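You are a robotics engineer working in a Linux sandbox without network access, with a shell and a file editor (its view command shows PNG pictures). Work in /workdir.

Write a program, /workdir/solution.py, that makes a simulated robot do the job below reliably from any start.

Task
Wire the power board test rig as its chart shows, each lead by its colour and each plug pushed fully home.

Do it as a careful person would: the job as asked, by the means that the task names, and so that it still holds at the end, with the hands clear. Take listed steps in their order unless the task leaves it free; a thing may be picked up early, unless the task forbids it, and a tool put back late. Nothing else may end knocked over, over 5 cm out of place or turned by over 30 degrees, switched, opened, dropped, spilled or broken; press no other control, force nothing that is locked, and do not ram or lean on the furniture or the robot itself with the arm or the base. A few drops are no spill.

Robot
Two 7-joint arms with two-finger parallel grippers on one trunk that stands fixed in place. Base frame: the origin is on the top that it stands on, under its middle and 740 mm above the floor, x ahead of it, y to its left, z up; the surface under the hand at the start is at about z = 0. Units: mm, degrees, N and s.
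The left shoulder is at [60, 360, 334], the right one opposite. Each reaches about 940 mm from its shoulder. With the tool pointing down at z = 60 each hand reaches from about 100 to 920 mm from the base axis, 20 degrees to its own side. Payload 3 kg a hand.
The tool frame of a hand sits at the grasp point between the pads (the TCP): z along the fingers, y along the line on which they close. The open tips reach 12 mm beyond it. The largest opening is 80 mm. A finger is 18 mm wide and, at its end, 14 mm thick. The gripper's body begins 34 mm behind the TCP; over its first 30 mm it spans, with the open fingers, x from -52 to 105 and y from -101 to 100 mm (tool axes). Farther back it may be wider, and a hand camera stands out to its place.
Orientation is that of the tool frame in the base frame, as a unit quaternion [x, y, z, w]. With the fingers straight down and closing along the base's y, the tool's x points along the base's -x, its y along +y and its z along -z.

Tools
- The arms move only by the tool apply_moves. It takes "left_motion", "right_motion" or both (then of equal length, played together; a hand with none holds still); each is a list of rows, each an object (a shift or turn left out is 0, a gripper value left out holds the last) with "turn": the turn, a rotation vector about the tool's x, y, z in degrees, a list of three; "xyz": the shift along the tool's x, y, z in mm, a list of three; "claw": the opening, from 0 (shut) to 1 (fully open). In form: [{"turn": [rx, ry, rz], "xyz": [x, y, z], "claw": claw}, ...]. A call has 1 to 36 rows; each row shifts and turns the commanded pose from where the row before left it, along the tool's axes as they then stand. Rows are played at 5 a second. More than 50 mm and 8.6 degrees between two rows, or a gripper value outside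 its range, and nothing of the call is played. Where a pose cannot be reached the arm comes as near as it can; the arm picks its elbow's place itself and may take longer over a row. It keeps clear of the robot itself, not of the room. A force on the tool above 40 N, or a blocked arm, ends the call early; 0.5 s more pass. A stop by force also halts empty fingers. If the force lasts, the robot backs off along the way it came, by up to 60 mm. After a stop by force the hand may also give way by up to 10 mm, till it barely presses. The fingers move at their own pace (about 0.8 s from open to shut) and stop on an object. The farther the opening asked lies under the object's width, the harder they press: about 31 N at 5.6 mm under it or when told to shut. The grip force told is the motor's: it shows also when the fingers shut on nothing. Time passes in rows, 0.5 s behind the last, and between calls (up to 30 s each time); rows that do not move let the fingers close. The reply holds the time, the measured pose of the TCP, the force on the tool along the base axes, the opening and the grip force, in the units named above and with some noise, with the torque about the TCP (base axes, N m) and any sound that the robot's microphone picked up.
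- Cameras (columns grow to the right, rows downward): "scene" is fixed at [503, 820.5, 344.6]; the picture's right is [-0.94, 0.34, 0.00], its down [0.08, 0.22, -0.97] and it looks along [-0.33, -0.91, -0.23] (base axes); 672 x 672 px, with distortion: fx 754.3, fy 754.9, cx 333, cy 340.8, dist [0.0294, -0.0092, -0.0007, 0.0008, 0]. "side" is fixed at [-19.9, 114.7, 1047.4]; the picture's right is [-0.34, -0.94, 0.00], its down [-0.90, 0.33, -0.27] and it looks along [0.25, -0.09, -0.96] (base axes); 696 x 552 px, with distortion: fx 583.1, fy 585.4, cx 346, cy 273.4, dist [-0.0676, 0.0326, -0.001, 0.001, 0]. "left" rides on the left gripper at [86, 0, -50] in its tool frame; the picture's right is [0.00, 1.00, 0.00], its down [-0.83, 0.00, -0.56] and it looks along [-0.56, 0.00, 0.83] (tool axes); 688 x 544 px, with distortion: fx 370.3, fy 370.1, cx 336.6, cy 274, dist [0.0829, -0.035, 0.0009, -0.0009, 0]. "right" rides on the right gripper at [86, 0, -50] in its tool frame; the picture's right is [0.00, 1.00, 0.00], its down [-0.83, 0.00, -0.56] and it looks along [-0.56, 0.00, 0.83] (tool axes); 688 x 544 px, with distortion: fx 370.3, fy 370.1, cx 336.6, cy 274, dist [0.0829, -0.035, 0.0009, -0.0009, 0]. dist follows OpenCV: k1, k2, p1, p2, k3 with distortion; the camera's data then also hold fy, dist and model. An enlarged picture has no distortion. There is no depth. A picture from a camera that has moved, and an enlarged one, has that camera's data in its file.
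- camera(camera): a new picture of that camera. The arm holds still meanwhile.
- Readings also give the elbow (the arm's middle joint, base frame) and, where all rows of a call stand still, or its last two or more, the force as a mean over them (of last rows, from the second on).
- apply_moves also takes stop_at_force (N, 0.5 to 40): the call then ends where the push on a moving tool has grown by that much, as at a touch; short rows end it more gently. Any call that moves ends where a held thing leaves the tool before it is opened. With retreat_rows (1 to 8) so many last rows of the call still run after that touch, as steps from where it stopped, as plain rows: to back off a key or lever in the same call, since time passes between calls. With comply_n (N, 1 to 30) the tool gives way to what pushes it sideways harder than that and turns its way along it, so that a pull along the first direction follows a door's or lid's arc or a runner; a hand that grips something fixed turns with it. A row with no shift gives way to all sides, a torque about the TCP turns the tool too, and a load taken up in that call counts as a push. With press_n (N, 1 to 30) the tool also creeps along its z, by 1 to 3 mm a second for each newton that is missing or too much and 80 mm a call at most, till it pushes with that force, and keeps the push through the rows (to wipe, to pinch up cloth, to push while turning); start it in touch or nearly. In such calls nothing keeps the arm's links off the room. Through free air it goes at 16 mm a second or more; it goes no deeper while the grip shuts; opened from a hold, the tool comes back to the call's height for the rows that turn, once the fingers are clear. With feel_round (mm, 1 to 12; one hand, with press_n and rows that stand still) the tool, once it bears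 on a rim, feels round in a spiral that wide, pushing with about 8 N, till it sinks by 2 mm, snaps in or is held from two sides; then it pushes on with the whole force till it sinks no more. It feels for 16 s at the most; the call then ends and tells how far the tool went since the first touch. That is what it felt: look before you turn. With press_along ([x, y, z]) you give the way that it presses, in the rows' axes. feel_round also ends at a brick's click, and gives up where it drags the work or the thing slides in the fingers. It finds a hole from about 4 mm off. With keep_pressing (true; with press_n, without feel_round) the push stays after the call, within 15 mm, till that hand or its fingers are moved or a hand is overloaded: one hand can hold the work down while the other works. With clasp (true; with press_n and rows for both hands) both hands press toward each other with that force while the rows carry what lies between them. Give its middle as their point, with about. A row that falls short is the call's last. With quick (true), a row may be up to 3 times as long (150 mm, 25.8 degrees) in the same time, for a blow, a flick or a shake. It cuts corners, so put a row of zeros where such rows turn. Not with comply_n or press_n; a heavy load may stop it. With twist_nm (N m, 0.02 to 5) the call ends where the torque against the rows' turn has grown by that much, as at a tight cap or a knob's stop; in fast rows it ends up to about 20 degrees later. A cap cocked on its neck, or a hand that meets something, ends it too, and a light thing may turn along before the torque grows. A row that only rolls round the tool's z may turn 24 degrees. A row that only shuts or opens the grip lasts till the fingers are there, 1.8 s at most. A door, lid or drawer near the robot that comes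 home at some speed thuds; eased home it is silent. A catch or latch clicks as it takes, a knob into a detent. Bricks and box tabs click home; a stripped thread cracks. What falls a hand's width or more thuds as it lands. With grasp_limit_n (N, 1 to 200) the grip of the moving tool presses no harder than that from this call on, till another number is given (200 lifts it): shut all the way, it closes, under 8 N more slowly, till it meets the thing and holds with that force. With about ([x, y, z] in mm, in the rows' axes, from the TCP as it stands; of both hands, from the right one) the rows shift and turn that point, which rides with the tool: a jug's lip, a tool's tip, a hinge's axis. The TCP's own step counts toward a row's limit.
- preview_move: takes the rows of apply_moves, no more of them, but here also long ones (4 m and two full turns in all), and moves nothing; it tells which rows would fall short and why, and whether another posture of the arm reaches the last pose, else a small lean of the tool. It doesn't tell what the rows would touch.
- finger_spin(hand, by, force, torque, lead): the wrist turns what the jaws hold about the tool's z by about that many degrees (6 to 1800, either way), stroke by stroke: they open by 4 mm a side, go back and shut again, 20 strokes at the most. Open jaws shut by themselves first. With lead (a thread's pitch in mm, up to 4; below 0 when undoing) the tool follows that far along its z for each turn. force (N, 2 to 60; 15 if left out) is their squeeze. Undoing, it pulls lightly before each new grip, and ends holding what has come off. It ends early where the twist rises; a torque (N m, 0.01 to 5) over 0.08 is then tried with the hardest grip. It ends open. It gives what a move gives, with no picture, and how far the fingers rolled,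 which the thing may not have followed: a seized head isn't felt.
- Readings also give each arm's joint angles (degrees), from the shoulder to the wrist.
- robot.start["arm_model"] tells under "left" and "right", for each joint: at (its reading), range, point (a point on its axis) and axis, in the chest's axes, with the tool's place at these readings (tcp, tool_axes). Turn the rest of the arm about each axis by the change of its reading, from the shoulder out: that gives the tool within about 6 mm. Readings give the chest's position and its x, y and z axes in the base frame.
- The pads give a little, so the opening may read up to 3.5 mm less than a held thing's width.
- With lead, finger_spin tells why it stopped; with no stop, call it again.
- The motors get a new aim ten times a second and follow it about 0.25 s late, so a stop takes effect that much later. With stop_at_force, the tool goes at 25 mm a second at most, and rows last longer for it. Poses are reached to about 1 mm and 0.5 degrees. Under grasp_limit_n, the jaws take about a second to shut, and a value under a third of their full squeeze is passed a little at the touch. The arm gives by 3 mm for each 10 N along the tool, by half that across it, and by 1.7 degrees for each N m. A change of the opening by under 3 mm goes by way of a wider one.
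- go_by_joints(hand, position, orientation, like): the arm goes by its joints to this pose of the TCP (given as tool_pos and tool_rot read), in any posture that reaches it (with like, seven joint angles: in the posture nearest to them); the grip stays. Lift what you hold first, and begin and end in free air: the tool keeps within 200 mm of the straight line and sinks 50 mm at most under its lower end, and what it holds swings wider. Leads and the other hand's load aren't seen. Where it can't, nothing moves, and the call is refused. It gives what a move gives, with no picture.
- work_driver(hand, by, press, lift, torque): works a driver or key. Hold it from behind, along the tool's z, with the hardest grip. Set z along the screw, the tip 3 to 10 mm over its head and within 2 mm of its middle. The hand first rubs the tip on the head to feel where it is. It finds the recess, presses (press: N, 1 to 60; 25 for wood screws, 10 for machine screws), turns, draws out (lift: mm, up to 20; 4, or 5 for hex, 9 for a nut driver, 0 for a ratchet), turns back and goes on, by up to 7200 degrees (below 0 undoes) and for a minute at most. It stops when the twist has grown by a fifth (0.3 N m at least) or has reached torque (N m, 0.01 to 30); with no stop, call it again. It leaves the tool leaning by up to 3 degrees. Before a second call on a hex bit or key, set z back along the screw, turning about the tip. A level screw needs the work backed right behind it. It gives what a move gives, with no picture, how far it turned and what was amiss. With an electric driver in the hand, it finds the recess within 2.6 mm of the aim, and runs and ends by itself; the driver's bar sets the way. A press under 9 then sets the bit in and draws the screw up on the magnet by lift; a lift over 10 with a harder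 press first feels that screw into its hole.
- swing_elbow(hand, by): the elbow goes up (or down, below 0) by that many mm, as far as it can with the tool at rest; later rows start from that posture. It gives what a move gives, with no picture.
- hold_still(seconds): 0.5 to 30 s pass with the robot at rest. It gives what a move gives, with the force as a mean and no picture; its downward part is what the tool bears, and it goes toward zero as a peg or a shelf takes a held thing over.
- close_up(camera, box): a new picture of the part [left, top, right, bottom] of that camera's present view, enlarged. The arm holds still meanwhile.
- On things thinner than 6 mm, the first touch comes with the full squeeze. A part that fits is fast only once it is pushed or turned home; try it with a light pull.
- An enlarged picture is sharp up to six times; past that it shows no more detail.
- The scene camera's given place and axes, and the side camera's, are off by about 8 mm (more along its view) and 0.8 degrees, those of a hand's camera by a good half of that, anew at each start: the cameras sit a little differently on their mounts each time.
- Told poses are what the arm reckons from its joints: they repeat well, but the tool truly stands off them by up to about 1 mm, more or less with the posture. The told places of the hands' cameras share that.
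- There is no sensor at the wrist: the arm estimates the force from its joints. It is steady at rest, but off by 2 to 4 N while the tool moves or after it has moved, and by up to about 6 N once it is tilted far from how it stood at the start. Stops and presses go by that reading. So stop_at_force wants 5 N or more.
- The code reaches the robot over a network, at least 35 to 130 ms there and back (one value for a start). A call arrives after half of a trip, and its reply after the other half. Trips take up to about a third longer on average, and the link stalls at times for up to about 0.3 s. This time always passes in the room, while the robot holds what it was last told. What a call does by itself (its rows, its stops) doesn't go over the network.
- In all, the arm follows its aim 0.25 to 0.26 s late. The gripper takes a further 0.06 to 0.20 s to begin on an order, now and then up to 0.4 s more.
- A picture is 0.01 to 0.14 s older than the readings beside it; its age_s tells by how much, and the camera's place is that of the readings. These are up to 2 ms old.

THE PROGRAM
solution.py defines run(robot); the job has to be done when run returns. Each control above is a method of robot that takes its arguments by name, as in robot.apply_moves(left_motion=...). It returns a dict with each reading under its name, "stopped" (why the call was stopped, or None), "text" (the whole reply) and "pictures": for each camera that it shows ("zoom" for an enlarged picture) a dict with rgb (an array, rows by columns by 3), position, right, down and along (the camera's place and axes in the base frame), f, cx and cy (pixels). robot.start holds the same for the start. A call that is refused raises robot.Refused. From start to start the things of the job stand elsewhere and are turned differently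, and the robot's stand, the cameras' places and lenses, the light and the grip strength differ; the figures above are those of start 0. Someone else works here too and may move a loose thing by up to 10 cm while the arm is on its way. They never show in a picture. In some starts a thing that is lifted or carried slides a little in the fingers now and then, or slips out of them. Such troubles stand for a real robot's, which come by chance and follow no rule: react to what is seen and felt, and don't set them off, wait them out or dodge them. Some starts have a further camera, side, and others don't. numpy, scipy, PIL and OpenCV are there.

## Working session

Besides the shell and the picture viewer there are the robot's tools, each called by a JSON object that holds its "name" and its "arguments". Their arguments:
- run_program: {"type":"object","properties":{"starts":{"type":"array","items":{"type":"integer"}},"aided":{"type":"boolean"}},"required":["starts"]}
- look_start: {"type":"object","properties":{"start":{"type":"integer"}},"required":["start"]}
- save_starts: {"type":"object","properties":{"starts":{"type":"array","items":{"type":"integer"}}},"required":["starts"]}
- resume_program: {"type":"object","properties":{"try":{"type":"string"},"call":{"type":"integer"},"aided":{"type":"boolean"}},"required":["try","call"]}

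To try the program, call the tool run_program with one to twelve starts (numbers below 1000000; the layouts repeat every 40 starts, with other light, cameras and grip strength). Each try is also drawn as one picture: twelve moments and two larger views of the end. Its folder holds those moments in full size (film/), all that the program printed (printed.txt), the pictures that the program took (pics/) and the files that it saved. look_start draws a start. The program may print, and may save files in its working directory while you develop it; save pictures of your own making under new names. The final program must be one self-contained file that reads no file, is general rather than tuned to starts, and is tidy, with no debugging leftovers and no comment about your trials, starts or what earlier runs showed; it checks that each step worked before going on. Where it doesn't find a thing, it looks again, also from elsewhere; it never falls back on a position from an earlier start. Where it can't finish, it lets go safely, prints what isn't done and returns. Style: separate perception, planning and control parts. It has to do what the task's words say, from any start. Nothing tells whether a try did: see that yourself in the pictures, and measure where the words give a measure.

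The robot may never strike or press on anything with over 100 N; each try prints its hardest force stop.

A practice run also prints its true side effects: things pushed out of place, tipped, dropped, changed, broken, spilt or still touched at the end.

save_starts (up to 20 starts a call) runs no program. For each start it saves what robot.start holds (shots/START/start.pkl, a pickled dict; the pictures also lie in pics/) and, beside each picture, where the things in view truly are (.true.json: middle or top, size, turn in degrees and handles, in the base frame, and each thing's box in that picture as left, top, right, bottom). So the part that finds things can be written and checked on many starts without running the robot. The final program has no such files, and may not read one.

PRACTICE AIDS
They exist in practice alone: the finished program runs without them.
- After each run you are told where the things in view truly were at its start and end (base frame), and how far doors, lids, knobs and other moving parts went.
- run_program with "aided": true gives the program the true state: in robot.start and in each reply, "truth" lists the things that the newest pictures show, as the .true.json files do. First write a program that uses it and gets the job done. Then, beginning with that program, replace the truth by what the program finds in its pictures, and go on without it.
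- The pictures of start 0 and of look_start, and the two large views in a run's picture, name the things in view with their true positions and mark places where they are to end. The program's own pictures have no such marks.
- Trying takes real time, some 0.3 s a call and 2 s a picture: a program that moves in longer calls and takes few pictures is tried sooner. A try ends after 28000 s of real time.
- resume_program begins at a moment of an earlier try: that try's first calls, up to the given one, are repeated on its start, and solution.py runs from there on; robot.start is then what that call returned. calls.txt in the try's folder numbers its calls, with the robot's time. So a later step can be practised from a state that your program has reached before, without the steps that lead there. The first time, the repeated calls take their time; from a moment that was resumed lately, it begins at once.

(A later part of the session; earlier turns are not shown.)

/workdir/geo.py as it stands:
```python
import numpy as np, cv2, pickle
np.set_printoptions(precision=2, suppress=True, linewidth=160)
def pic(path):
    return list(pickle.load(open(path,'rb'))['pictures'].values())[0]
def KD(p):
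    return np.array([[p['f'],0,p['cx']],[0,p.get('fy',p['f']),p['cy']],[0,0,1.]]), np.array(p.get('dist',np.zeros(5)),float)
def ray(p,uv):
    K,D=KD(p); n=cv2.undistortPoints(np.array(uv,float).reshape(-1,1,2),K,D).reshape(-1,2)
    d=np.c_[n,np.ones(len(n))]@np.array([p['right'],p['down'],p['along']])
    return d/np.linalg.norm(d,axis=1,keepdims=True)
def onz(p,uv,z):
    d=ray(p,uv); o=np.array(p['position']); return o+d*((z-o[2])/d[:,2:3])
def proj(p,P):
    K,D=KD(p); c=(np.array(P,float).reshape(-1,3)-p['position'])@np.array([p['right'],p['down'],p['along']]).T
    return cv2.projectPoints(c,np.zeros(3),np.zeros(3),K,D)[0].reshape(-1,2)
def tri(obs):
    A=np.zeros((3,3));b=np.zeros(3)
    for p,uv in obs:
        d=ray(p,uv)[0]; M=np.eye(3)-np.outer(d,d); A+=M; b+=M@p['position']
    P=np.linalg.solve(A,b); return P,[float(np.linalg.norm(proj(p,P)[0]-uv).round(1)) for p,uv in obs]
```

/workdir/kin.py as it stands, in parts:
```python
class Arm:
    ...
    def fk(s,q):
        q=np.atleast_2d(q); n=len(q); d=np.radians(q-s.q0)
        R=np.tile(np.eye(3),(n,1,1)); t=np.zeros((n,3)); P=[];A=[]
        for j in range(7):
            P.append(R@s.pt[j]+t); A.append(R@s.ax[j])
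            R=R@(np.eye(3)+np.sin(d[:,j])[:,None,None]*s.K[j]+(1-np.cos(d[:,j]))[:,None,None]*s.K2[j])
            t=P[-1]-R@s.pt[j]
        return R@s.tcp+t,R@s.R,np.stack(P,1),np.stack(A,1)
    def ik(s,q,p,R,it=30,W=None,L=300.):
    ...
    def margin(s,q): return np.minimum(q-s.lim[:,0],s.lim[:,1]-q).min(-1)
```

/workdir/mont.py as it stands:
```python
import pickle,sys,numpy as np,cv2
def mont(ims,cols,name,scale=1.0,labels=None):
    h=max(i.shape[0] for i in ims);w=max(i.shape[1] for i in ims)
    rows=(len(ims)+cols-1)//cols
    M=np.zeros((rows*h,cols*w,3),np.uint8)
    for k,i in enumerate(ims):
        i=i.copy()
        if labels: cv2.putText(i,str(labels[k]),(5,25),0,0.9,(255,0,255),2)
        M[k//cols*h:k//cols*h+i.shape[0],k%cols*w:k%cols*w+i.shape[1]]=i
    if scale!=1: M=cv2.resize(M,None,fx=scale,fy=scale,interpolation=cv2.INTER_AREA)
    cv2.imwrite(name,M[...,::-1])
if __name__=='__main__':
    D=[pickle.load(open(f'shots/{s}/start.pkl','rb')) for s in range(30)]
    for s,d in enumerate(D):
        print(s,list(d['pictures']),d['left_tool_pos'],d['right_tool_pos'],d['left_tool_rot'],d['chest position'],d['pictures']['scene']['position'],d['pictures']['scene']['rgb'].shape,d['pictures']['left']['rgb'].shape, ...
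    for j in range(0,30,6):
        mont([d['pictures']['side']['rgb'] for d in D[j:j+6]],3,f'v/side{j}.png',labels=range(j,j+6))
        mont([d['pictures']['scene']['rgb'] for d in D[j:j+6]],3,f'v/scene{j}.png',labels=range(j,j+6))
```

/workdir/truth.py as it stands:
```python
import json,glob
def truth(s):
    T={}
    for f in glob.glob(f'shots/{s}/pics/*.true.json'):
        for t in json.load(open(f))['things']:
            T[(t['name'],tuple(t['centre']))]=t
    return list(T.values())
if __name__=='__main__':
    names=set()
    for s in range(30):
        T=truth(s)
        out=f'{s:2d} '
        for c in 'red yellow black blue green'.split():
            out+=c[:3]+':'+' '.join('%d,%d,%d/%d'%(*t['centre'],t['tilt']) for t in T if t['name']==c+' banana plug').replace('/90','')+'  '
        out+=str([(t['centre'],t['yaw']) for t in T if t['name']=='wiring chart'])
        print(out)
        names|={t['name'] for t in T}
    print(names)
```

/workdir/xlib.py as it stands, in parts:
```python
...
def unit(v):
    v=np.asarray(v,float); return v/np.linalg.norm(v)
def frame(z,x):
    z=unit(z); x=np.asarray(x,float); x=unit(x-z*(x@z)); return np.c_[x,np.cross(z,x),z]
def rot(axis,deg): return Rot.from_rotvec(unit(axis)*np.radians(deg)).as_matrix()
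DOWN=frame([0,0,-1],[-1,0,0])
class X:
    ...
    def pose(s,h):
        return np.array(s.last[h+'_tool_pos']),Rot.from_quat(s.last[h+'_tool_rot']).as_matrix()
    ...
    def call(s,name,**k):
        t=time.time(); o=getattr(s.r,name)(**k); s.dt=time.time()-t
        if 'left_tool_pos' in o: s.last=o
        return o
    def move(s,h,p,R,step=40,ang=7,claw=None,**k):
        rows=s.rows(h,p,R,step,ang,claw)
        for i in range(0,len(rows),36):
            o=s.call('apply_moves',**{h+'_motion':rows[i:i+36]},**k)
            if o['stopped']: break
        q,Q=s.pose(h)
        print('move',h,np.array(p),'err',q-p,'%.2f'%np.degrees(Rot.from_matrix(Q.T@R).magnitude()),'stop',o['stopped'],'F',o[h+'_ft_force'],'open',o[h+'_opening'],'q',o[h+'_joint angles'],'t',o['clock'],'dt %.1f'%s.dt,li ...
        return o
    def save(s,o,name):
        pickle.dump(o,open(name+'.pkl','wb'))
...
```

```bash
cd /workdir; cat > t.py <<'E'
from geo import *
def ony(p,uv,y):
    d=ray(p,uv); o=np.array(p['position']); return o+d*((y-o[1])/d[:,1:2])
p=pickle.load(open('shots/0/start.pkl','rb'))['pictures']['scene']
print('pole',ony(p,[(476,348),(506,348),(558,0),(590,0)],0))
print('bracket',ony(p,[(433,352),(433,370),(566,343),(566,360)],25))
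print('base',ony(p,[(441,432),(523,428),(441,400),(523,398),(448,380),(520,378)],0))
print('supply side',ony(p,[(141,602),(291,576),(291,536),(200,545),(138,556),(133,490),(150,488)],264))
print('chart',ony(p,[(91,611),(0,420)],267))
E
python3 t.py; python3 -c "
import cv2,pickle
p=pickle.load(open('shots/0/start.pkl','rb'))['pictures']['scene']['rgb']
cv2.imwrite('v/a.png',cv2.resize(p[300:650,60:600,::-1],None,fx=2,fy=2))"
```

```text
pole [[  13.11    0.    109.37]
 [ -31.34    0.    105.58]
 [ -74.51    0.    525.09]
 [-119.52    0.    527.65]]
bracket [[  87.42   25.    116.57]
 [  86.63   25.     93.79]
 [-104.72   25.    111.92]
 [-106.7    25.     88.92]]
base [[ 59.16   0.     1.32]
 [-64.72   0.    -8.44]
 [ 60.75   0.    44.86]
 [-61.85   0.    34.23]
 [ 51.73   0.    70.59]
 [-55.32   0.    62.65]]
supply side [[464.89 264.     2.14]
 [340.72 264.    -0.34]
 [340.22 264.    36.74]
 [416.45 264.    42.65]
 [464.96 264.    42.32]
 [465.54 264.    98.04]
 [452.83 264.    97.7 ]]
chart [[502.66 267.     4.53]
 [552.23 267.   166.07]]
```

View /workdir/v/a.png

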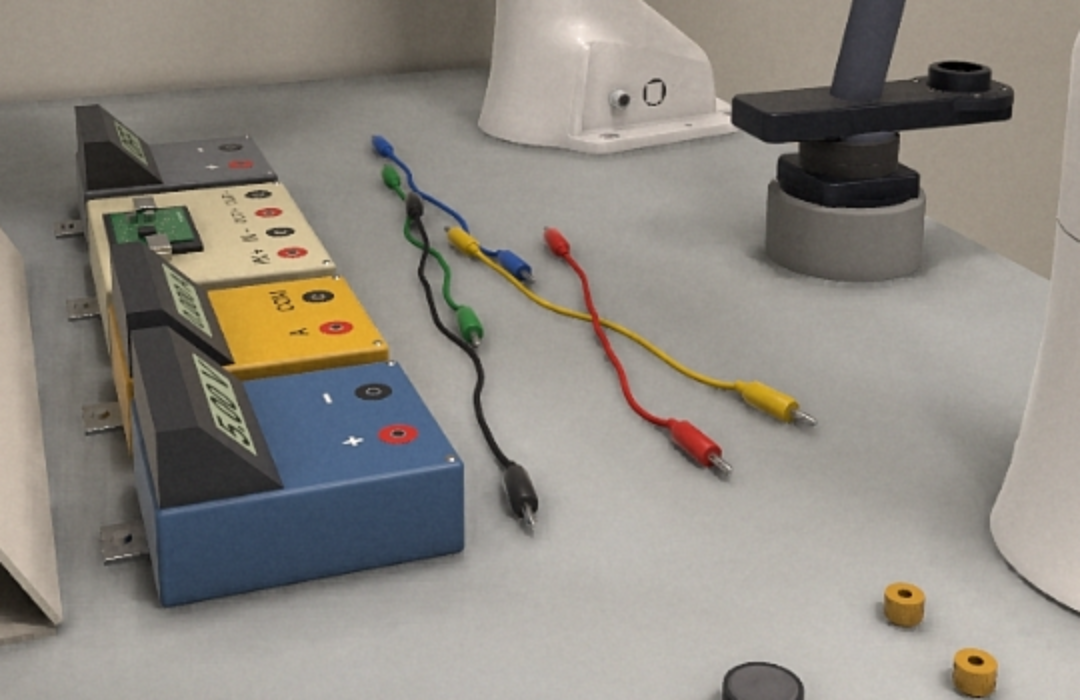

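```bash
cd /workdir; cat >> kin.py <<'E'
    def spheres(s,q):
        t,R,P,A=s.fk(q); S=P[:,1]; W=P[:,5]; u=A[:,4]*np.sign(np.sum(A[:,4]*(W-P[:,3]),1))[:,None]
        a=[(S+60*A[:,1],60),(S-60*A[:,1],60)]+[(S+k*(P[:,2]-S),60) for k in (.4,.6,.8)]+[(P[:,3]+50*A[:,3],56),(P[:,3]-50*A[:,3],56)]
        a+=[(W-k*u,60) for k in (370,300,230)]+[(W-k*u+d*A[:,5],38) for k,d in ((170,60),(115,78),(65,85))]+[(W+65*A[:,5],54),(W,54)]
        C=np.stack([c for c,_ in a],1); r=np.array([k for _,k in a],float)
        H=t[:,None]+np.einsum('nij,kj->nki',R,HAND[:,:3])
        return np.concatenate([C,H],1),np.r_[r,HAND[:,3]]
HAND=np.array([(0,0,-242,52),(0,0,-197,50),(0,0,-160,46),(0,0,-125,47),(0,62,-122,30)]
  +[(0,y,-78,31) for y in (-75,-38,0,38,75)]+[(x,y,-44,10) for x in (-11,11) for y in (-92,-69,-46,-23,0,23,46,69,92)]
  +[(-46,y,z,8) for y in (-10,10) for z in (-51,-75)]+[(89,0,-66,19),(60,0,-80,10)],float)
def box(C,lo,hi):
    d=np.maximum(np.array(lo)-C,C-np.array(hi)); return np.linalg.norm(np.maximum(d,0),axis=-1)+np.minimum(d.max(-1),0)
def seg(C,a,b):
    a=np.array(a,float);b=np.array(b,float); k=np.clip((C-a)@(b-a)/((b-a)@(b-a)),0,1); return np.linalg.norm(C-a-k[...,None]*(b-a),axis=-1)
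def clear(arm,q,fx=340):
    C,r=arm.spheres(q)
    d=np.stack([C[...,2],box(C,[fx,-300,-50],[fx+125,265,40]),box(C,[fx+75,-300,0],[fx+125,265,98]),(fx+160+0.31*C[...,2]-C[...,0])*.955+np.maximum(C[...,2]-265,0),
      seg(C,[0,0,-50],[0,0,30])-60,box(C,[-105,-27,60],[88,27,116]),seg(C,[-9,0,107],[-200,0,1020])-24])
    d=d.min(0)-r
    own=np.stack([seg(C[:,7:],[60,y,0],[60,y,334])-75 for y in (360,-360)]).min(0)-r[7:]
    return np.minimum(d.min(1),own.min(1)),np.minimum(d[:,:20].min(1),own[:,:13].min(1))
E
cat > t.py <<'E'
exec(open('xlib.py').read()); exec(open('kin.py').read())
st=pickle.load(open('shots/0/start.pkl','rb'))
A={h:Arm(st['arm_model'][h],np.array(st['chest position'])) for h in ('left','right')}
def path(a,q,p1,R1,n=20):
    p0,R0=[v[:,] for v in a.fk(q)[:2]]; rv=Rot.from_matrix(R0[0].T@R1).as_rotvec(); m=np.full((3,len(q)),99.)
    for i in range(1,n+1): q,e=a.ik(q,p0[0]+(np.array(p1)-p0[0])*i/n,R0[0]@Rot.from_rotvec(rv*i/n).as_matrix(),3); m=np.minimum(m,[a.margin(q)-e,*clear(a,q)])
    return q,m
rng=np.random.default_rng(0)
for P,d,S in (([209,219],[-3,28,0],[360,110]),([209,219],[-3,28,0],[360,226]),([200,-74],[0,-1,0],[360,-5]),([170,100],[-1,0,0],[360,110]),([170,-100],[-1,0,0],[360,-240])):
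  d=unit(d); Rr=frame(d+[0,0,-1],d+[0,0,1])
  for h,a in A.items():
    q0,e=a.ik(rng.uniform(a.lim[:,0],a.lim[:,1],(200,7))*0.7,np.array([*P,100]),Rr,50); q0=q0[(e<1)&(np.abs(q0[:,0])<120)]
    q1,m1=path(a,q0,[*P,15],Rr,5); q1,m2=path(a,q1,[*P,130],Rr,5)
    for yaw in (-30,-15,0,15,30):
        INS=rot([0,0,1],yaw)@frame([1,0,-1],[-1,0,-1])
        q,m3=path(a,q1,[*S,110],INS); q,m4=path(a,q,[*S,56],INS,3)
        m=np.min([m1,m2,m3,m4],0); sc=np.minimum(m[0],m[2]/2); i=sc.argmax()
        if sc[i]>4: print(P,S,h,yaw,m[:,i].round(),q0[i].round(),q[i].round())
E
time python3 t.py
```

```text
[209, 219] [360, 110] left -30 [ 4. 11. 18.] [-15. -85. 104. 159.  57.  92. -74.] [-21. -92. 126. 159. 158.  46. -51.]
[170, -100] [360, -240] left -15 [10.  9.  9.] [ 54.  23.  10. 127.  42.  60.  33.] [107.  54. -46. 110. -43.   8. 109.]
[170, -100] [360, -240] left 0 [ 9. 11. 11.] [ 61.  23.   3. 127.  45.  62.  31.] [106.  53. -41. 106. -33.  25. 110.]
[170, -100] [360, -240] left 15 [ 6. 10. 10.] [ 65.  23.  -1. 127.  46.  63.  30.] [104.  55. -38.  98. -24.  40. 113.]
real	0m5.837s
user	0m5.875s
sys	0m0.068s
```

```bash
cd /workdir; cat > t.py <<'E'
exec(open('xlib.py').read()); exec(open('kin.py').read())
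st=pickle.load(open('shots/0/start.pkl','rb'))
A={h:Arm(st['arm_model'][h],np.array(st['chest position'])) for h in ('left','right')}
rng=np.random.default_rng(0)
def best(a,p,R):
    q,e=a.ik(rng.uniform(a.lim[:,0],a.lim[:,1],(300,7))*0.8,np.array(p,float),R,40); q=q[(e<1)&(np.abs(q[:,0])<130)]
    if not len(q): return '   -   '
    m=a.margin(q); c,cl=clear(a,q); sc=np.minimum(m,cl/2); i=sc.argmax()
    return '%3d/%3d/%3d'%(m[i],c[i],cl[i])+(str(q[i].round()) if V else '')
V=0
for al in (45,55):
 for h,a in A.items():
  print(h,al)
  for y in (230,110,0,-120,-250):
    print('%5d'%y,' | '.join(best(a,[360,y,56],rot([0,0,1],yaw)@rot([0,1,0],45-al)@frame([1,0,-1],[-1,0,-1])) for yaw in (-45,-30,-15,0,15,30,45)))
V=1
for y in (110,0,-120,-250): print(best(A['left'],[360,y,56],rot([0,0,1],-15)@frame([1,0,-1],[-1,0,-1])))
for y in (230,110,0,-120): print(best(A['right'],[360,y,56],rot([0,0,1],15)@frame([1,0,-1],[-1,0,-1])))
E
time python3 t.py
```

```text
left 45
  230  10/ 20/ 52 |    -    |    -    |  10/ 20/ 56 |  12/ 20/ 76 |  12/ 19/ 71 |  14/ -3/ 65
  110   2/ -3/ 54 |   5/ 19/ 37 |  19/ 20/ 76 |  23/ 20/ 77 |  17/ 20/ 74 |   9/ 19/ 71 |  14/ -3/ 65
    0   9/ -3/ 54 |  15/ 19/ 71 |  29/ 20/ 70 |  12/ 20/ 51 |   2/  5/  5 |   5/ 19/ 71 |  12/ -3/ 65
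 -120  17/ -3/ 54 |  20/ 19/ 53 |   8/ 20/ 76 |   2/  4/  4 |   1/ 12/ 12 |   0/  9/  9 |   7/ -3/ 65
 -250  22/ -3/ 54 |  16/ 19/ 71 |   9/ 20/ 76 |   7/ 16/ 16 |   4/ 17/ 17 |   2/  8/  8 |   0/  4/  4
right 45
  230   0/  0/  0 |   2/  4/  4 |   5/ 10/ 10 |   7/ 11/ 11 |   4/ 20/ 76 |  14/ 19/ 71 |  20/ -3/ 65
  110   8/ -3/ 54 |   1/  7/  7 |   2/ 10/ 10 |   1/  3/  3 |   9/ 20/ 27 |  24/ 19/ 71 |  17/ -3/ 65
    0  12/ -3/ 54 |   5/ 19/ 71 |   2/ 20/ 76 |  13/ 20/ 38 |  31/ 20/ 76 |  14/ 19/ 71 |   9/ -3/ 65
 -120  14/ -3/ 54 |  10/ 19/ 71 |  21/ 20/ 71 |  24/ 20/ 71 |  17/ 20/ 76 |   4/ 19/ 39 |   2/ -3/ 33
 -250  14/ -3/ 27 |  18/ 19/ 35 |  13/ 20/ 76 |   8/ 20/ 42 |    -    |   0/ 20/ 26 |   9/ 17/ 52
left 55
  230   7/  1/ 33 |    -    |   0/  1/  7 |  11/  1/ 28 |  12/  1/ 70 |  13/  1/ 64 |  16/  0/ 55
  110    -    |    -    |  17/  1/ 70 |  20/  1/ 73 |  22/  1/ 45 |  15/  1/ 64 |  18/  0/ 55
    0    -    |  14/  1/ 63 |  32/  1/ 63 |  17/  1/ 55 |   7/  1/ 63 |   9/  1/ 64 |  15/  0/ 55
 -120   4/  0/ 55 |  27/  1/ 63 |  14/  1/ 37 |   0/  1/ 73 |  19/-55/-55 |   2/  1/ 63 |   7/  0/ 55
 -250  19/  0/ 55 |   9/  1/ 63 |   3/  1/ 67 |   2/  1/ 22 |   0/-11/-11 |   0/-12/-12 |   0/ -5/ -5
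right 55
  230   0/-16/-16 |   0/-17/-17 |   0/-15/-15 |   0/  1/ 38 |   0/  1/ 70 |   9/  1/ 64 |  17/  0/ 55
  110   8/  0/ 55 |   3/  1/ 63 |  20/-57/-57 |   0/  1/ 73 |  13/  1/ 65 |  23/  1/ 55 |   6/  0/ 55
    0  14/  0/ 55 |   9/  1/ 63 |   7/  1/ 63 |  18/  1/ 55 |  32/  1/ 63 |  14/  1/ 64 |    -   
 -120  18/  0/ 55 |  15/  1/ 63 |  21/  1/ 48 |  19/  1/ 73 |  16/  1/ 70 |    -    |    -   
 -250  14/  0/ 55 |  12/  1/ 31 |  14/  1/ 28 |   6/  1/ 22 |    -    |   2/  1/  1 |   6/  1/ 35
 18/ 20/ 76[  61.   14.  -16.  155. -145.   33. -185.]
 28/ 20/ 64[ -70.  -36.  128.  136. -136.   12. -170.]
  7/ 20/ 76[ -13.   91.   75.  134. -144.   94.  109.]
  9/ 14/ 14[105.  53. -43. 108. -44.  10. 110.]
  5/ 13/ 13[-73. -52. 134. 112. -48.   8. 114.]
  6/ 20/ 49[ 106.   42.  -48.  124. -100.    8. -202.]
 31/ 20/ 76[ 104.   32.  -47.  138. -131.   15. -178.]
 17/ 20/ 76[  58.   13.  -14.  156. -146.   34. -185.]
real	0m7.334s
user	0m7.462s
sys	0m0.068s
```

```bash
cd /workdir; cat > t.py <<'E'
from geo import *
p=pickle.load(open('shots/0/start.pkl','rb'))['pictures']
print('corner',onz(p['right'],[(50,307),(470,305)],0), onz(p['side'],[(557,34),(660,200)],0))
print('left stand',onz(p['left'],[(540,214),(610,0)],0))
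for s,uv in ((5,(1392+545-1392,0)),): pass
import json,glob
from truth import truth
for s in range(30):
    D=pickle.load(open(f'shots/{s}/start.pkl','rb'))['pictures']
    c=[c for c in D if c in('side','scene') and abs(D[c]['position'][1])<260][0]; p=D[c]
    X,Y=np.meshgrid(np.arange(560,-60,-2.),np.arange(500,-700,-2.),indexing='ij')
    uv=proj(p,np.c_[X.ravel(),Y.ravel(),np.full(X.size,20)]).reshape(*X.shape,2).astype(np.float32)
    im=cv2.remap(p['rgb'],uv[...,0],uv[...,1],1)
    for x in (300,360): cv2.line(im,(0,(560-x)//2),(600,(560-x)//2),(255,0,255),1)
    for y in (300,0,-300,-600): cv2.line(im,((500-y)//2,0),((500-y)//2,310),(255,0,255),1)
    globals().setdefault('ims',[]).append(im)
from mont import mont
mont(ims,5,'v/a.png',0.68,labels=range(30))
E
python3 t.py
```

```text
corner [[ 698.37 -590.26    0.  ]
 [ 696.52 -147.07    0.  ]] [[ 600.32 -594.17    0.  ]
 [ 184.54 -617.73    0.  ]]
left stand [[667.35 496.27   0.  ]
 [479.65 492.4    0.  ]]
```

View /workdir/v/a.png

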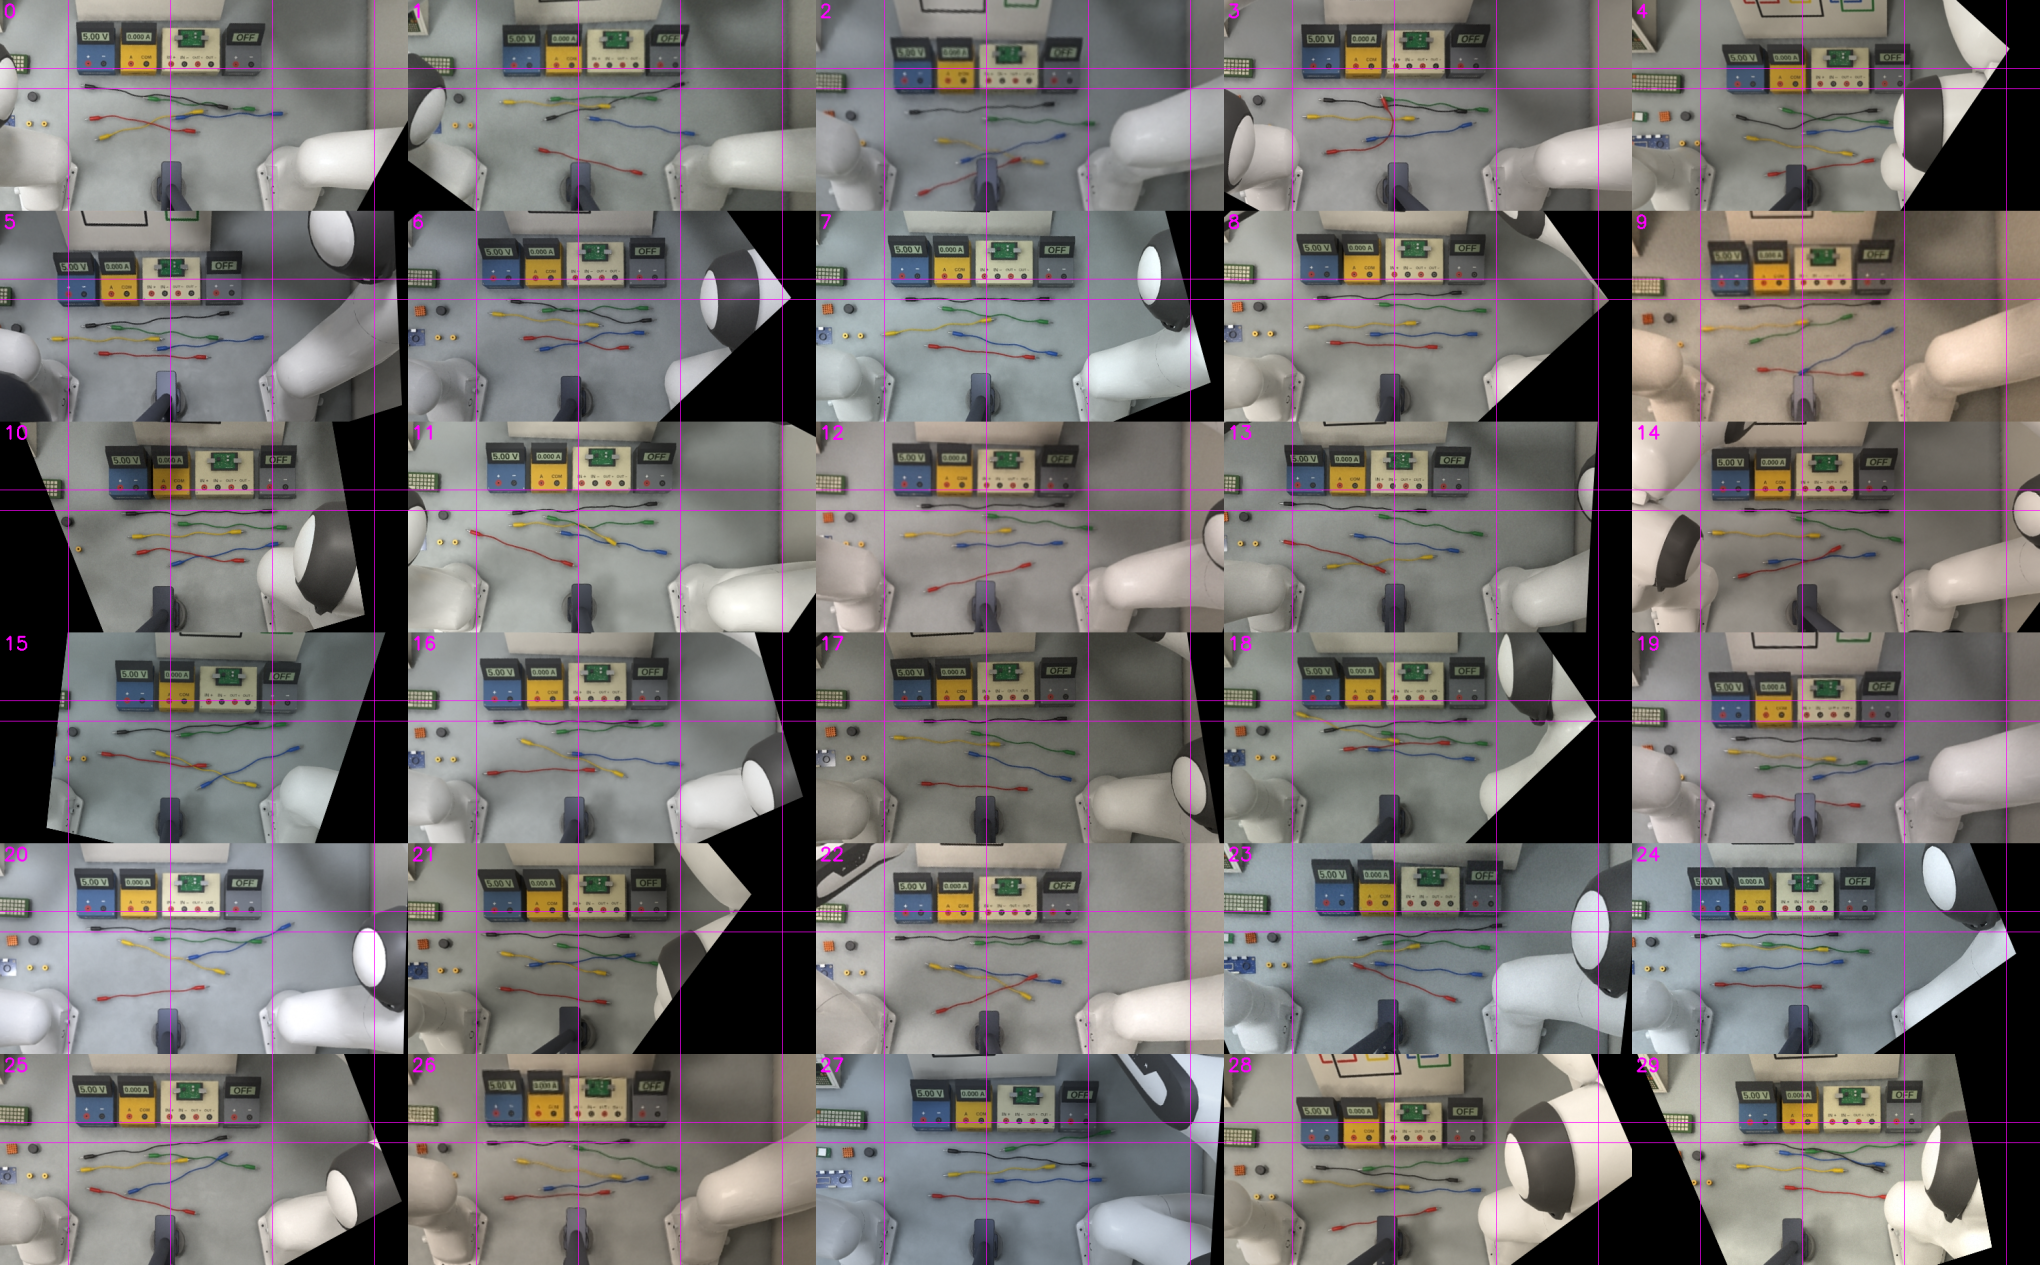

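```bash
cd /workdir; cat > e1.py <<'E'
CT=np.c_[[0,1,0],unit([-0.8265,0,-0.563]),unit([-0.563,0,0.8265])]
def viewpose(target,yaw,pitch,roll,D):
    R=rot([1,0,0],roll)@rot([0,0,1],yaw)@rot([0,1,0],pitch)@DOWN
    return np.array(target)-R@(CT@unit([0,-0.12,1])*D+[86,0,-50]),R
def run(robot):
    x=X(robot)
    PARK={'left':[400,430,420],'right':[400,-430,420]}
    for h in PARK:
        p,R=x.pose(h); x.move(h,[p[0],p[1],max(p[2],340)],DOWN)
    x.call('apply_moves',left_motion=[{'claw':1}])
    order=['right','left'] if x.pose('left')[0][1]>60 else ['left','right']
    for h in PARK: x.move(h,PARK[h],DOWN)
    for h,s in (('left',1),('right',-1)):
        V=[([420,0,380],DOWN),viewpose([350,0,40],0,-5,0,330),viewpose([350,0,40],0,30,0,340),viewpose([350,0,40],-55*s,20,0,350),viewpose([350,0,40],55*s,20,0,350),viewpose([350,40*s,40],0,15,-25*s,340),viewpose([350,-40*s,40],0,15,20*s,340),([250,-90*s,330],rot([0,1,0],25)@DOWN),([250,110*s,330],rot([0,1,0],25)@DOWN)]
        for i,(p,R) in enumerate(V):
            x.move(h,p,R,48,8.4); o=x.call('camera',camera=h); o['tool']=x.pose(h); o['q']=x.last[h+'_joint angles']; x.save(o,f'{h}{i}')
        x.move(h,[250,110*s,200],rot([0,1,0],45)@DOWN,48,8.4,claw=0.3)
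        x.call('hold_still',seconds=0.5)
        o=x.call('close_up',camera=h,box=[200,330,470,543]); o['tool']=x.pose(h); o['open']=x.last[h+'_opening']; x.save(o,f'{h}f')
        x.move(h,PARK[h],DOWN,48,8.4,claw=1)
E
cat xlib.py e1.py > solution.py
```

```text
(no output)
```

{"name": "run_program", "arguments": {"starts": [0,2,15], "aided": true}}

```text
start 0: the program ran to its end; ended at 57 s after 49 calls; force stops 0; side effects: none; picture: runs/005_start0/film.png
truly, at the start (base frame, mm): red test lead middle [198.0, 75.0, 4.0]; red banana plug middle [209.0, 224.0, 6.0], turned 2.0 degrees; red banana plug middle [173.0, -74.0, 6.0], turned -10.0 degrees; yellow test lead middle [198.0, 51.0, 2.0]; yellow banana plug middle [152.0, 195.0, 6.0], turned 13.0 degrees; yellow banana plug middle [232.0, -97.0, 6.0], turned 2.0 degrees; black test lead middle [277.0, 34.0, 3.0]; black banana plug middle [304.0, 239.0, 6.0], turned -11.0 degrees; black banana plug middle [243.0, -170.0, 9.0], turned 170.0 degrees; blue test lead middle [222.0, -181.0, 2.0]; blue banana plug middle [213.0, -30.0, 6.0], turned 1.0 degrees; blue banana plug middle [226.0, -333.0, 6.0], turned -4.0 degrees; green test lead middle [254.0, -99.0, 2.0]; green banana plug middle [269.0, 52.0, 6.0], turned -13.0 degrees; green banana plug middle [240.0, -250.0, 6.0], turned -13.0 degrees; wiring chart middle [596.0, 57.0, 133.0], turned -90.0 degrees
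truly, at the end (base frame, mm): red test lead middle [198.0, 75.0, 4.0]; red banana plug middle [209.0, 224.0, 6.0], turned 2.0 degrees; red banana plug middle [173.0, -74.0, 6.0], turned -10.0 degrees; yellow test lead middle [198.0, 51.0, 2.0]; yellow banana plug middle [152.0, 195.0, 6.0], turned 13.0 degrees; yellow banana plug middle [232.0, -97.0, 6.0], turned 2.0 degrees; black test lead middle [277.0, 34.0, 3.0]; black banana plug middle [304.0, 239.0, 6.0], turned -11.0 degrees; black banana plug middle [243.0, -170.0, 9.0], turned 170.0 degrees; blue test lead middle [222.0, -181.0, 2.0]; blue banana plug middle [213.0, -30.0, 6.0], turned 1.0 degrees; blue banana plug middle [226.0, -333.0, 6.0], turned -4.0 degrees; green test lead middle [254.0, -99.0, 2.0]; green banana plug middle [269.0, 52.0, 6.0], turned -13.0 degrees; green banana plug middle [240.0, -250.0, 6.0], turned -13.0 degrees; keyboard unit middle [370.0, 490.0, 6.0], turned -92.0 degrees
.89  0.03 -1.32] 0.66 stop None F [0.3, -0.1, 1.2] open 80.0 q [29.9, 25.5, 34.3, 93.0, -8.8, 90.9, 69.4] t 23.0 dt 0.9 []
move left [250 -90 330] err [ 0.2  0.3 -0.2] 0.47 stop None F [-0.4, -1.6, 0.8] open 80.0 q [19.7, -3.7, 38.7, 121.6, 24.3, 76.1, 49.2] t 24.6 dt 0.8 []
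move left [250 110 330] err [ 0.2  0.3 -0.1] 0.59 stop None F [-0.1, -1.8, 2.2] open 80.0 q [16.9, -33.2, 22.5, 146.8, 26.2, 86.7, 27.1] t 26.4 dt 0.8 []
move left [250 110 200] err [-0.7  1.1 -0.5] 0.49 stop None F [1.2, -1.1, 0.7] open 23.8 q [14.7, -5.7, 23.1, 147.4, 27.7, 78.8, 21.3] t 27.8 dt 0.7 []
move left [400 430 420] err [ 1.5 -0.8  0.1] 0.28 stop None F [-0.5, 0.2, 1.0] open 79.8 q [-4.9, -38.5, -5.1, 141.3, -3.3, 77.3, -8.3] t 31.5 dt 1.2 []
move right [420   0 380] err [-0.7 -0.3 -0.5] 0.11 stop None F [0.0, -1.1, 0.8] open 80.0 q [11.5, -10.1, 31.7, 121.2, 5.7, 67.6, 40.6] t 34.3 dt 2.0 []
move right [263.11   0.   276.25] err [0.29 0.1  0.35] 0.53 stop None F [0.9, 0.1, 1.0] open 80.0 q [22.3, -26.3, 39.8, 149.5, 15.6, 49.4, 49.6] t 35.9 dt 0.8 []
move right [414.79   0.   293.35] err [ 0.71  0.5  -1.55] 0.62 stop None F [0.4, 1.4, 1.3] open 80.0 q [12.6, 10.4, 27.1, 111.5, 14.7, 83.4, 35.4] t 37.7 dt 0.9 []
move right [360.62  15.17 310.67] err [-0.32  0.13  0.63] 0.46 stop None F [-0.1, 0.2, -0.3] open 80.0 q [18.2, 2.1, 34.0, 116.9, -2.4, 81.4, -2.0] t 39.8 dt 1.0 []
move right [360.62 -15.17 310.67] err [ 0.28 -0.93 -0.17] 0.58 stop None F [-0.6, 0.4, 1.0] open 80.0 q [11.8, -17.3, 29.3, 139.4, 34.1, 58.5, 76.8] t 43.5 dt 1.7 []
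move right [ 347.01 -150.51  276.99] err [-0.01  0.41  0.31] 0.43 stop None F [-0.3, 0.7, 0.9] open 80.0 q [15.1, -27.5, 8.5, 155.4, 36.9, 63.0, -1.8] t 45.8 dt 1.1 []
move right [347.01 129.43 285.72] err [ 1.39  0.37 -1.42] 0.71 stop None F [0.5, 0.3, -0.2] open 80.0 q [30.2, 25.5, 34.0, 92.9, -8.8, 90.9, 69.4] t 47.9 dt 0.9 []
move right [250  90 330] err [ 0.5 -0.7 -0.6] 0.84 stop None F [-0.6, 1.8, 1.3] open 80.0 q [19.9, -3.8, 38.4, 121.9, 24.7, 75.9, 49.0] t 49.4 dt 0.7 []
move right [ 250 -110  330] err [ 0.6 -0.1  1.9] 0.37 stop None F [0.5, 1.6, 1.5] open 80.0 q [16.9, -32.8, 22.7, 146.1, 25.5, 87.3, 27.5] t 51.2 dt 0.8 []
move right [ 250 -110  200] err [-0.8 -0.2 -0.5] 0.47 stop None F [-1.0, 3.1, 2.3] open 24.2 q [14.9, -5.6, 22.9, 147.3, 27.9, 78.8, 20.8] t 52.6 dt 0.7 []
move right [ 400 -430  420] err [-0.6 -0.3  0.2] 0.26 stop None F [-0.4, -1.4, 0.2] open 79.8 q [-4.9, -39.0, -5.4, 141.6, -3.3, 77.4, -8.5] t 56.5 dt 1.2 []

start 2: the program ran to its end; ended at 53 s after 49 calls; force stops 0; side effects: none; picture: runs/005_start2/film.png
truly, at the start (base frame, mm): red test lead middle [46.0, 53.0, 2.0]; red banana plug middle [-6.0, 195.0, 6.0], turned 17.0 degrees; red banana plug middle [93.0, -91.0, 9.0], turned 159.0 degrees; yellow test lead middle [120.0, -13.0, 2.0]; yellow banana plug middle [150.0, 136.0, 6.0], turned -12.0 degrees; yellow banana plug middle [85.0, -160.0, 6.0], turned -15.0 degrees; black test lead middle [245.0, 15.0, 2.0]; black banana plug middle [233.0, 222.0, 6.0], turned 1.0 degrees; black banana plug middle [257.0, -192.0, 6.0], turned 1.0 degrees; blue test lead middle [128.0, -76.0, 3.0]; blue banana plug middle [89.0, 71.0, 6.0], turned 5.0 degrees; blue banana plug middle [165.0, -223.0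, 6.0], turned 11.0 degrees; green test lead middle [207.0, -158.0, 2.0]; green banana plug middle [214.0, -7.0, 6.0], turned -8.0 degrees; green banana plug middle [200.0, -310.0, 6.0], turned -8.0 degrees; wiring chart middle [545.0, 37.0, 133.0], turned -91.0 degrees
truly, at the end (base frame, mm): red test lead middle [46.0, 53.0, 2.0]; red banana plug middle [-6.0, 195.0, 6.0], turned 17.0 degrees; red banana plug middle [93.0, -91.0, 9.0], turned 159.0 degrees; yellow test lead middle [120.0, -13.0, 2.0]; yellow banana plug middle [150.0, 136.0, 6.0], turned -12.0 degrees; yellow banana plug middle [85.0, -160.0, 6.0], turned -15.0 degrees; black test lead middle [245.0, 15.0, 2.0]; black banana plug middle [233.0, 222.0, 6.0], turned 1.0 degrees; black banana plug middle [257.0, -192.0, 6.0], turned 1.0 degrees; blue test lead middle [128.0, -76.0, 3.0]; blue banana plug middle [89.0, 71.0, 6.0], turned 5.0 degrees; blue banana plug middle [165.0, -223.0, 6.0], turned 11.0 degrees; green test lead middle [207.0, -158.0, 2.0]; green banana plug middle [214.0, -7.0, 6.0], turned -8.0 degrees; green banana plug middle [200.0, -310.0, 6.0], turned -8.0 degrees; keyboard unit middle [320.0, 490.0, 6.0], turned -92.0 degrees
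-0.22] 0.27 stop None F [-0.4, 0.8, 1.2] open 80.0 q [34.1, 23.7, 28.8, 93.8, -6.4, 89.7, 67.7] t 23.2 dt 1.1 []
move left [250 -90 330] err [ 0.7  0.4 -0.1] 0.18 stop None F [-2.1, 0.6, 0.5] open 80.0 q [26.2, -3.1, 32.4, 121.3, 23.5, 76.3, 49.6] t 24.5 dt 0.7 []
move left [250 110 330] err [-1.1 -0.8  0.9] 0.29 stop None F [-0.1, 1.3, -0.3] open 80.0 q [23.7, -31.8, 16.8, 146.8, 23.7, 85.6, 30.1] t 26.1 dt 0.8 []
move left [250 110 200] err [ 0.   1.  -0.5] 0.60 stop None F [-0.4, 0.7, -0.3] open 23.9 q [22.1, -5.3, 15.6, 147.3, 27.0, 78.5, 21.9] t 27.3 dt 0.7 []
move left [400 430 420] err [ 0.   0.3 -0.4] 0.58 stop None F [0.7, -0.9, -0.3] open 80.0 q [0.9, -39.3, -10.1, 141.4, -6.0, 77.6, -5.7] t 30.8 dt 1.2 []
move right [420   0 380] err [-1.5  0.2  0.1] 0.43 stop None F [1.4, 0.9, -1.7] open 80.0 q [11.5, -10.0, 31.8, 120.9, 5.5, 68.1, 40.8] t 33.1 dt 1.8 []
move right [263.11   0.   276.25] err [ 0.09 -1.5  -0.65] 0.30 stop None F [1.1, 1.9, -0.4] open 80.0 q [22.4, -26.3, 39.5, 149.7, 16.0, 49.5, 49.1] t 34.5 dt 0.7 []
move right [414.79   0.   293.35] err [0.21 1.6  0.05] 0.26 stop None F [-2.5, 0.2, -2.9] open 80.0 q [12.9, 10.2, 27.2, 111.4, 14.4, 83.3, 35.8] t 36.2 dt 0.8 []
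move right [360.62  15.17 310.67] err [-0.02 -0.37 -0.57] 0.16 stop None F [0.4, 0.8, -1.3] open 80.0 q [18.2, 2.1, 33.9, 117.1, -2.2, 81.2, -2.2] t 38.2 dt 1.0 []
move right [360.62 -15.17 310.67] err [-0.32 -0.13 -0.07] 0.38 stop None F [-0.6, -0.6, -1.7] open 80.0 q [11.7, -17.2, 29.4, 139.3, 34.0, 58.7, 76.6] t 41.6 dt 1.7 []
move right [ 347.01 -150.51  276.99] err [ 0.19 -0.19 -0.39] 0.59 stop None F [-0.1, 1.9, -0.8] open 80.0 q [15.0, -27.5, 8.4, 155.5, 37.2, 63.0, -2.1] t 43.8 dt 1.1 []
move right [347.01 129.43 285.72] err [ 1.49  0.67 -2.12] 0.68 stop None F [0.4, -2.2, -1.6] open 80.0 q [29.9, 25.4, 34.3, 93.3, -9.1, 90.5, 69.6] t 45.7 dt 1.0 []
move right [250  90 330] err [-0.1 -0.2  0.7] 0.27 stop None F [0.6, 1.2, -2.2] open 80.0 q [19.6, -3.6, 38.9, 121.4, 24.2, 76.4, 49.3] t 47.0 dt 0.7 []
move right [ 250 -110  330] err [ 0.3 -0.5  0.5] 0.31 stop None F [-1.6, 1.9, -1.5] open 80.0 q [16.7, -33.0, 22.7, 146.5, 26.1, 87.0, 27.2] t 48.6 dt 0.8 []
move right [ 250 -110  200] err [-0.1 -0.8 -0.4] 0.78 stop None F [-1.7, 0.1, -1.0] open 24.5 q [14.6, -5.5, 23.3, 147.1, 27.4, 78.9, 21.2] t 49.9 dt 0.6 []
move right [ 400 -430  420] err [-1.6 -1.4 -0.8] 0.68 stop None F [-0.9, 2.0, -0.6] open 80.0 q [-5.3, -39.1, -5.5, 141.8, -2.9, 77.4, -8.5] t 53.3 dt 1.3 []

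start 15: the program ran to its end; ended at 60 s after 49 calls; force stops 0; side effects: none; picture: runs/005_start15/film.png
truly, at the start (base frame, mm): red test lead middle [189.0, 54.0, 3.0]; red banana plug middle [208.0, 205.0, 6.0], turned -12.0 degrees; red banana plug middle [177.0, -97.0, 6.0], turned -87.0 degrees; yellow test lead middle [165.0, -102.0, 2.0]; yellow banana plug middle [213.0, 42.0, 6.0], turned -24.0 degrees; yellow banana plug middle [120.0, -247.0, 6.0], turned -19.0 degrees; black test lead middle [291.0, -46.0, 2.0]; black banana plug middle [273.0, 160.0, 6.0], turned 2.0 degrees; black banana plug middle [309.0, -252.0, 6.0], turned 3.0 degrees; blue test lead middle [180.0, -232.0, 3.0]; blue banana plug middle [116.0, -94.0, 6.0], turned -59.0 degrees; blue banana plug middle [234.0, -374.0, 6.0], turned 13.0 degrees; green test lead middle [287.0, -182.0, 2.0]; green banana plug middle [268.0, -32.0, 6.0], turned 2.0 degrees; green banana plug middle [305.0, -333.0, 6.0], turned 2.0 degrees; wiring chart middle [596.0, -160.0, 133.0], turned -91.0 degrees
truly, at the end (base frame, mm): red test lead middle [189.0, 54.0, 3.0]; red banana plug middle [208.0, 205.0, 6.0], turned -12.0 degrees; red banana plug middle [177.0, -97.0, 6.0], turned -87.0 degrees; yellow test lead middle [165.0, -102.0, 2.0]; yellow banana plug middle [213.0, 42.0, 6.0], turned -24.0 degrees; yellow banana plug middle [120.0, -247.0, 6.0], turned -19.0 degrees; black test lead middle [291.0, -46.0, 2.0]; black banana plug middle [273.0, 160.0, 6.0], turned 2.0 degrees; black banana plug middle [309.0, -252.0, 6.0], turned 3.0 degrees; blue test lead middle [180.0, -232.0, 3.0]; blue banana plug middle [116.0, -94.0, 6.0], turned -59.0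 degrees; blue banana plug middle [234.0, -374.0, 6.0], turned 13.0 degrees; green test lead middle [287.0, -182.0, 2.0]; green banana plug middle [268.0, -32.0, 6.0], turned 2.0 degrees; green banana plug middle [305.0, -333.0, 6.0], turned 2.0 degrees; pocket computer leaflet middle [558.0, 600.0, 133.0], turned -90.0 degrees
0.09 -0.37 -1.12] 0.56 stop None F [-2.4, 2.8, 1.6] open 80.0 q [39.7, 23.0, 22.5, 93.6, -4.5, 90.1, 66.0] t 26.1 dt 1.0 []
move left [250 -90 330] err [ 0.6  0.7 -0.4] 0.55 stop None F [0.1, 0.3, 2.2] open 80.0 q [33.2, -3.3, 25.6, 121.9, 23.4, 75.5, 49.9] t 27.5 dt 0.7 []
move left [250 110 330] err [-0.2  0.2  0.9] 0.68 stop None F [-0.6, 2.6, -0.1] open 80.0 q [30.1, -31.1, 10.9, 147.1, 21.5, 84.3, 32.6] t 29.4 dt 1.0 []
move left [250 110 200] err [-0.1  0.7 -0.2] 0.87 stop None F [1.3, 1.4, 1.2] open 23.8 q [29.1, -5.0, 8.7, 147.1, 26.5, 78.5, 22.3] t 31.0 dt 0.7 []
move left [400 430 420] err [-1.1  1.3  0.1] 0.34 stop None F [-2.2, 1.9, 0.3] open 80.0 q [7.5, -40.5, -15.2, 141.4, -9.7, 78.2, -2.1] t 34.8 dt 1.3 []
move right [420   0 380] err [0.9 0.1 0.2] 0.16 stop None F [-1.7, 1.7, -0.1] open 80.0 q [-0.9, -11.6, 43.0, 120.8, 8.6, 68.0, 38.4] t 37.6 dt 2.1 []
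move right [263.11   0.   276.25] err [-0.21 -0.4  -1.05] 0.51 stop None F [-1.3, 2.8, -0.2] open 80.0 q [12.2, -30.5, 49.5, 148.8, 23.4, 51.8, 43.8] t 39.2 dt 0.8 []
move right [414.79   0.   293.35] err [0.71 1.2  1.05] 0.59 stop None F [-1.5, 1.5, -0.4] open 80.0 q [0.7, 11.5, 40.1, 111.6, 12.1, 82.7, 37.1] t 41.0 dt 0.9 []
move right [360.62  15.17 310.67] err [-0.92  0.33 -0.57] 0.26 stop None F [-0.3, 0.6, -0.2] open 80.0 q [5.7, 2.6, 46.8, 117.0, -2.9, 81.3, -1.2] t 43.3 dt 1.1 []
move right [360.62 -15.17 310.67] err [ 0.48 -0.73  0.53] 0.59 stop None F [-1.2, 1.9, -0.8] open 80.0 q [-3.0, -20.4, 42.7, 138.4, 39.4, 62.2, 72.7] t 46.9 dt 1.7 []
move right [ 347.01 -150.51  276.99] err [ 0.19 -0.19  0.91] 0.33 stop None F [-1.5, 3.5, -1.0] open 80.0 q [4.5, -28.7, 18.5, 154.8, 41.0, 66.1, -4.9] t 49.3 dt 1.2 []
move right [347.01 129.43 285.72] err [ 1.29  0.47 -2.12] 0.27 stop None F [-0.8, 1.8, -0.2] open 80.0 q [21.8, 28.2, 44.5, 93.4, -13.1, 90.9, 72.5] t 51.6 dt 1.1 []
move right [250  90 330] err [ 0.2 -0.6  0.6] 0.44 stop None F [0.5, 2.0, -1.3] open 80.0 q [5.8, -4.7, 52.3, 121.4, 25.2, 76.7, 48.1] t 53.1 dt 0.7 []
move right [ 250 -110  330] err [-1.   0.3  1.3] 0.44 stop None F [-0.6, 2.1, -1.2] open 80.0 q [5.4, -36.1, 32.3, 145.7, 30.4, 90.6, 22.5] t 54.9 dt 1.0 []
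move right [ 250 -110  200] err [ 0.3 -0.7  0.3] 0.23 stop None F [0.2, 0.6, -1.0] open 23.8 q [1.4, -6.6, 36.3, 147.2, 28.9, 79.4, 20.0] t 56.4 dt 0.7 []
move right [ 400 -430  420] err [ 0.4  0.  -0.3] 0.36 stop None F [-0.9, 2.3, -0.8] open 80.0 q [-18.0, -38.6, 5.0, 141.4, 3.2, 77.5, -14.8] t 60.1 dt 1.3 []
```

```bash
cd /workdir; python3 - <<'E'
from geo import *
from mont import mont
ims=[pic(f'runs/005_start{s}/{n}.pkl')['rgb'] for s,n in ((0,'left0'),(2,'right0'),(15,'left0'),(2,'left7'),(2,'right8'),(15,'left3'),(0,'leftf'),(2,'rightf'),(15,'leftf'))]
mont(ims,3,'v/a.png',0.85)
E
```

```text
(no output)
```

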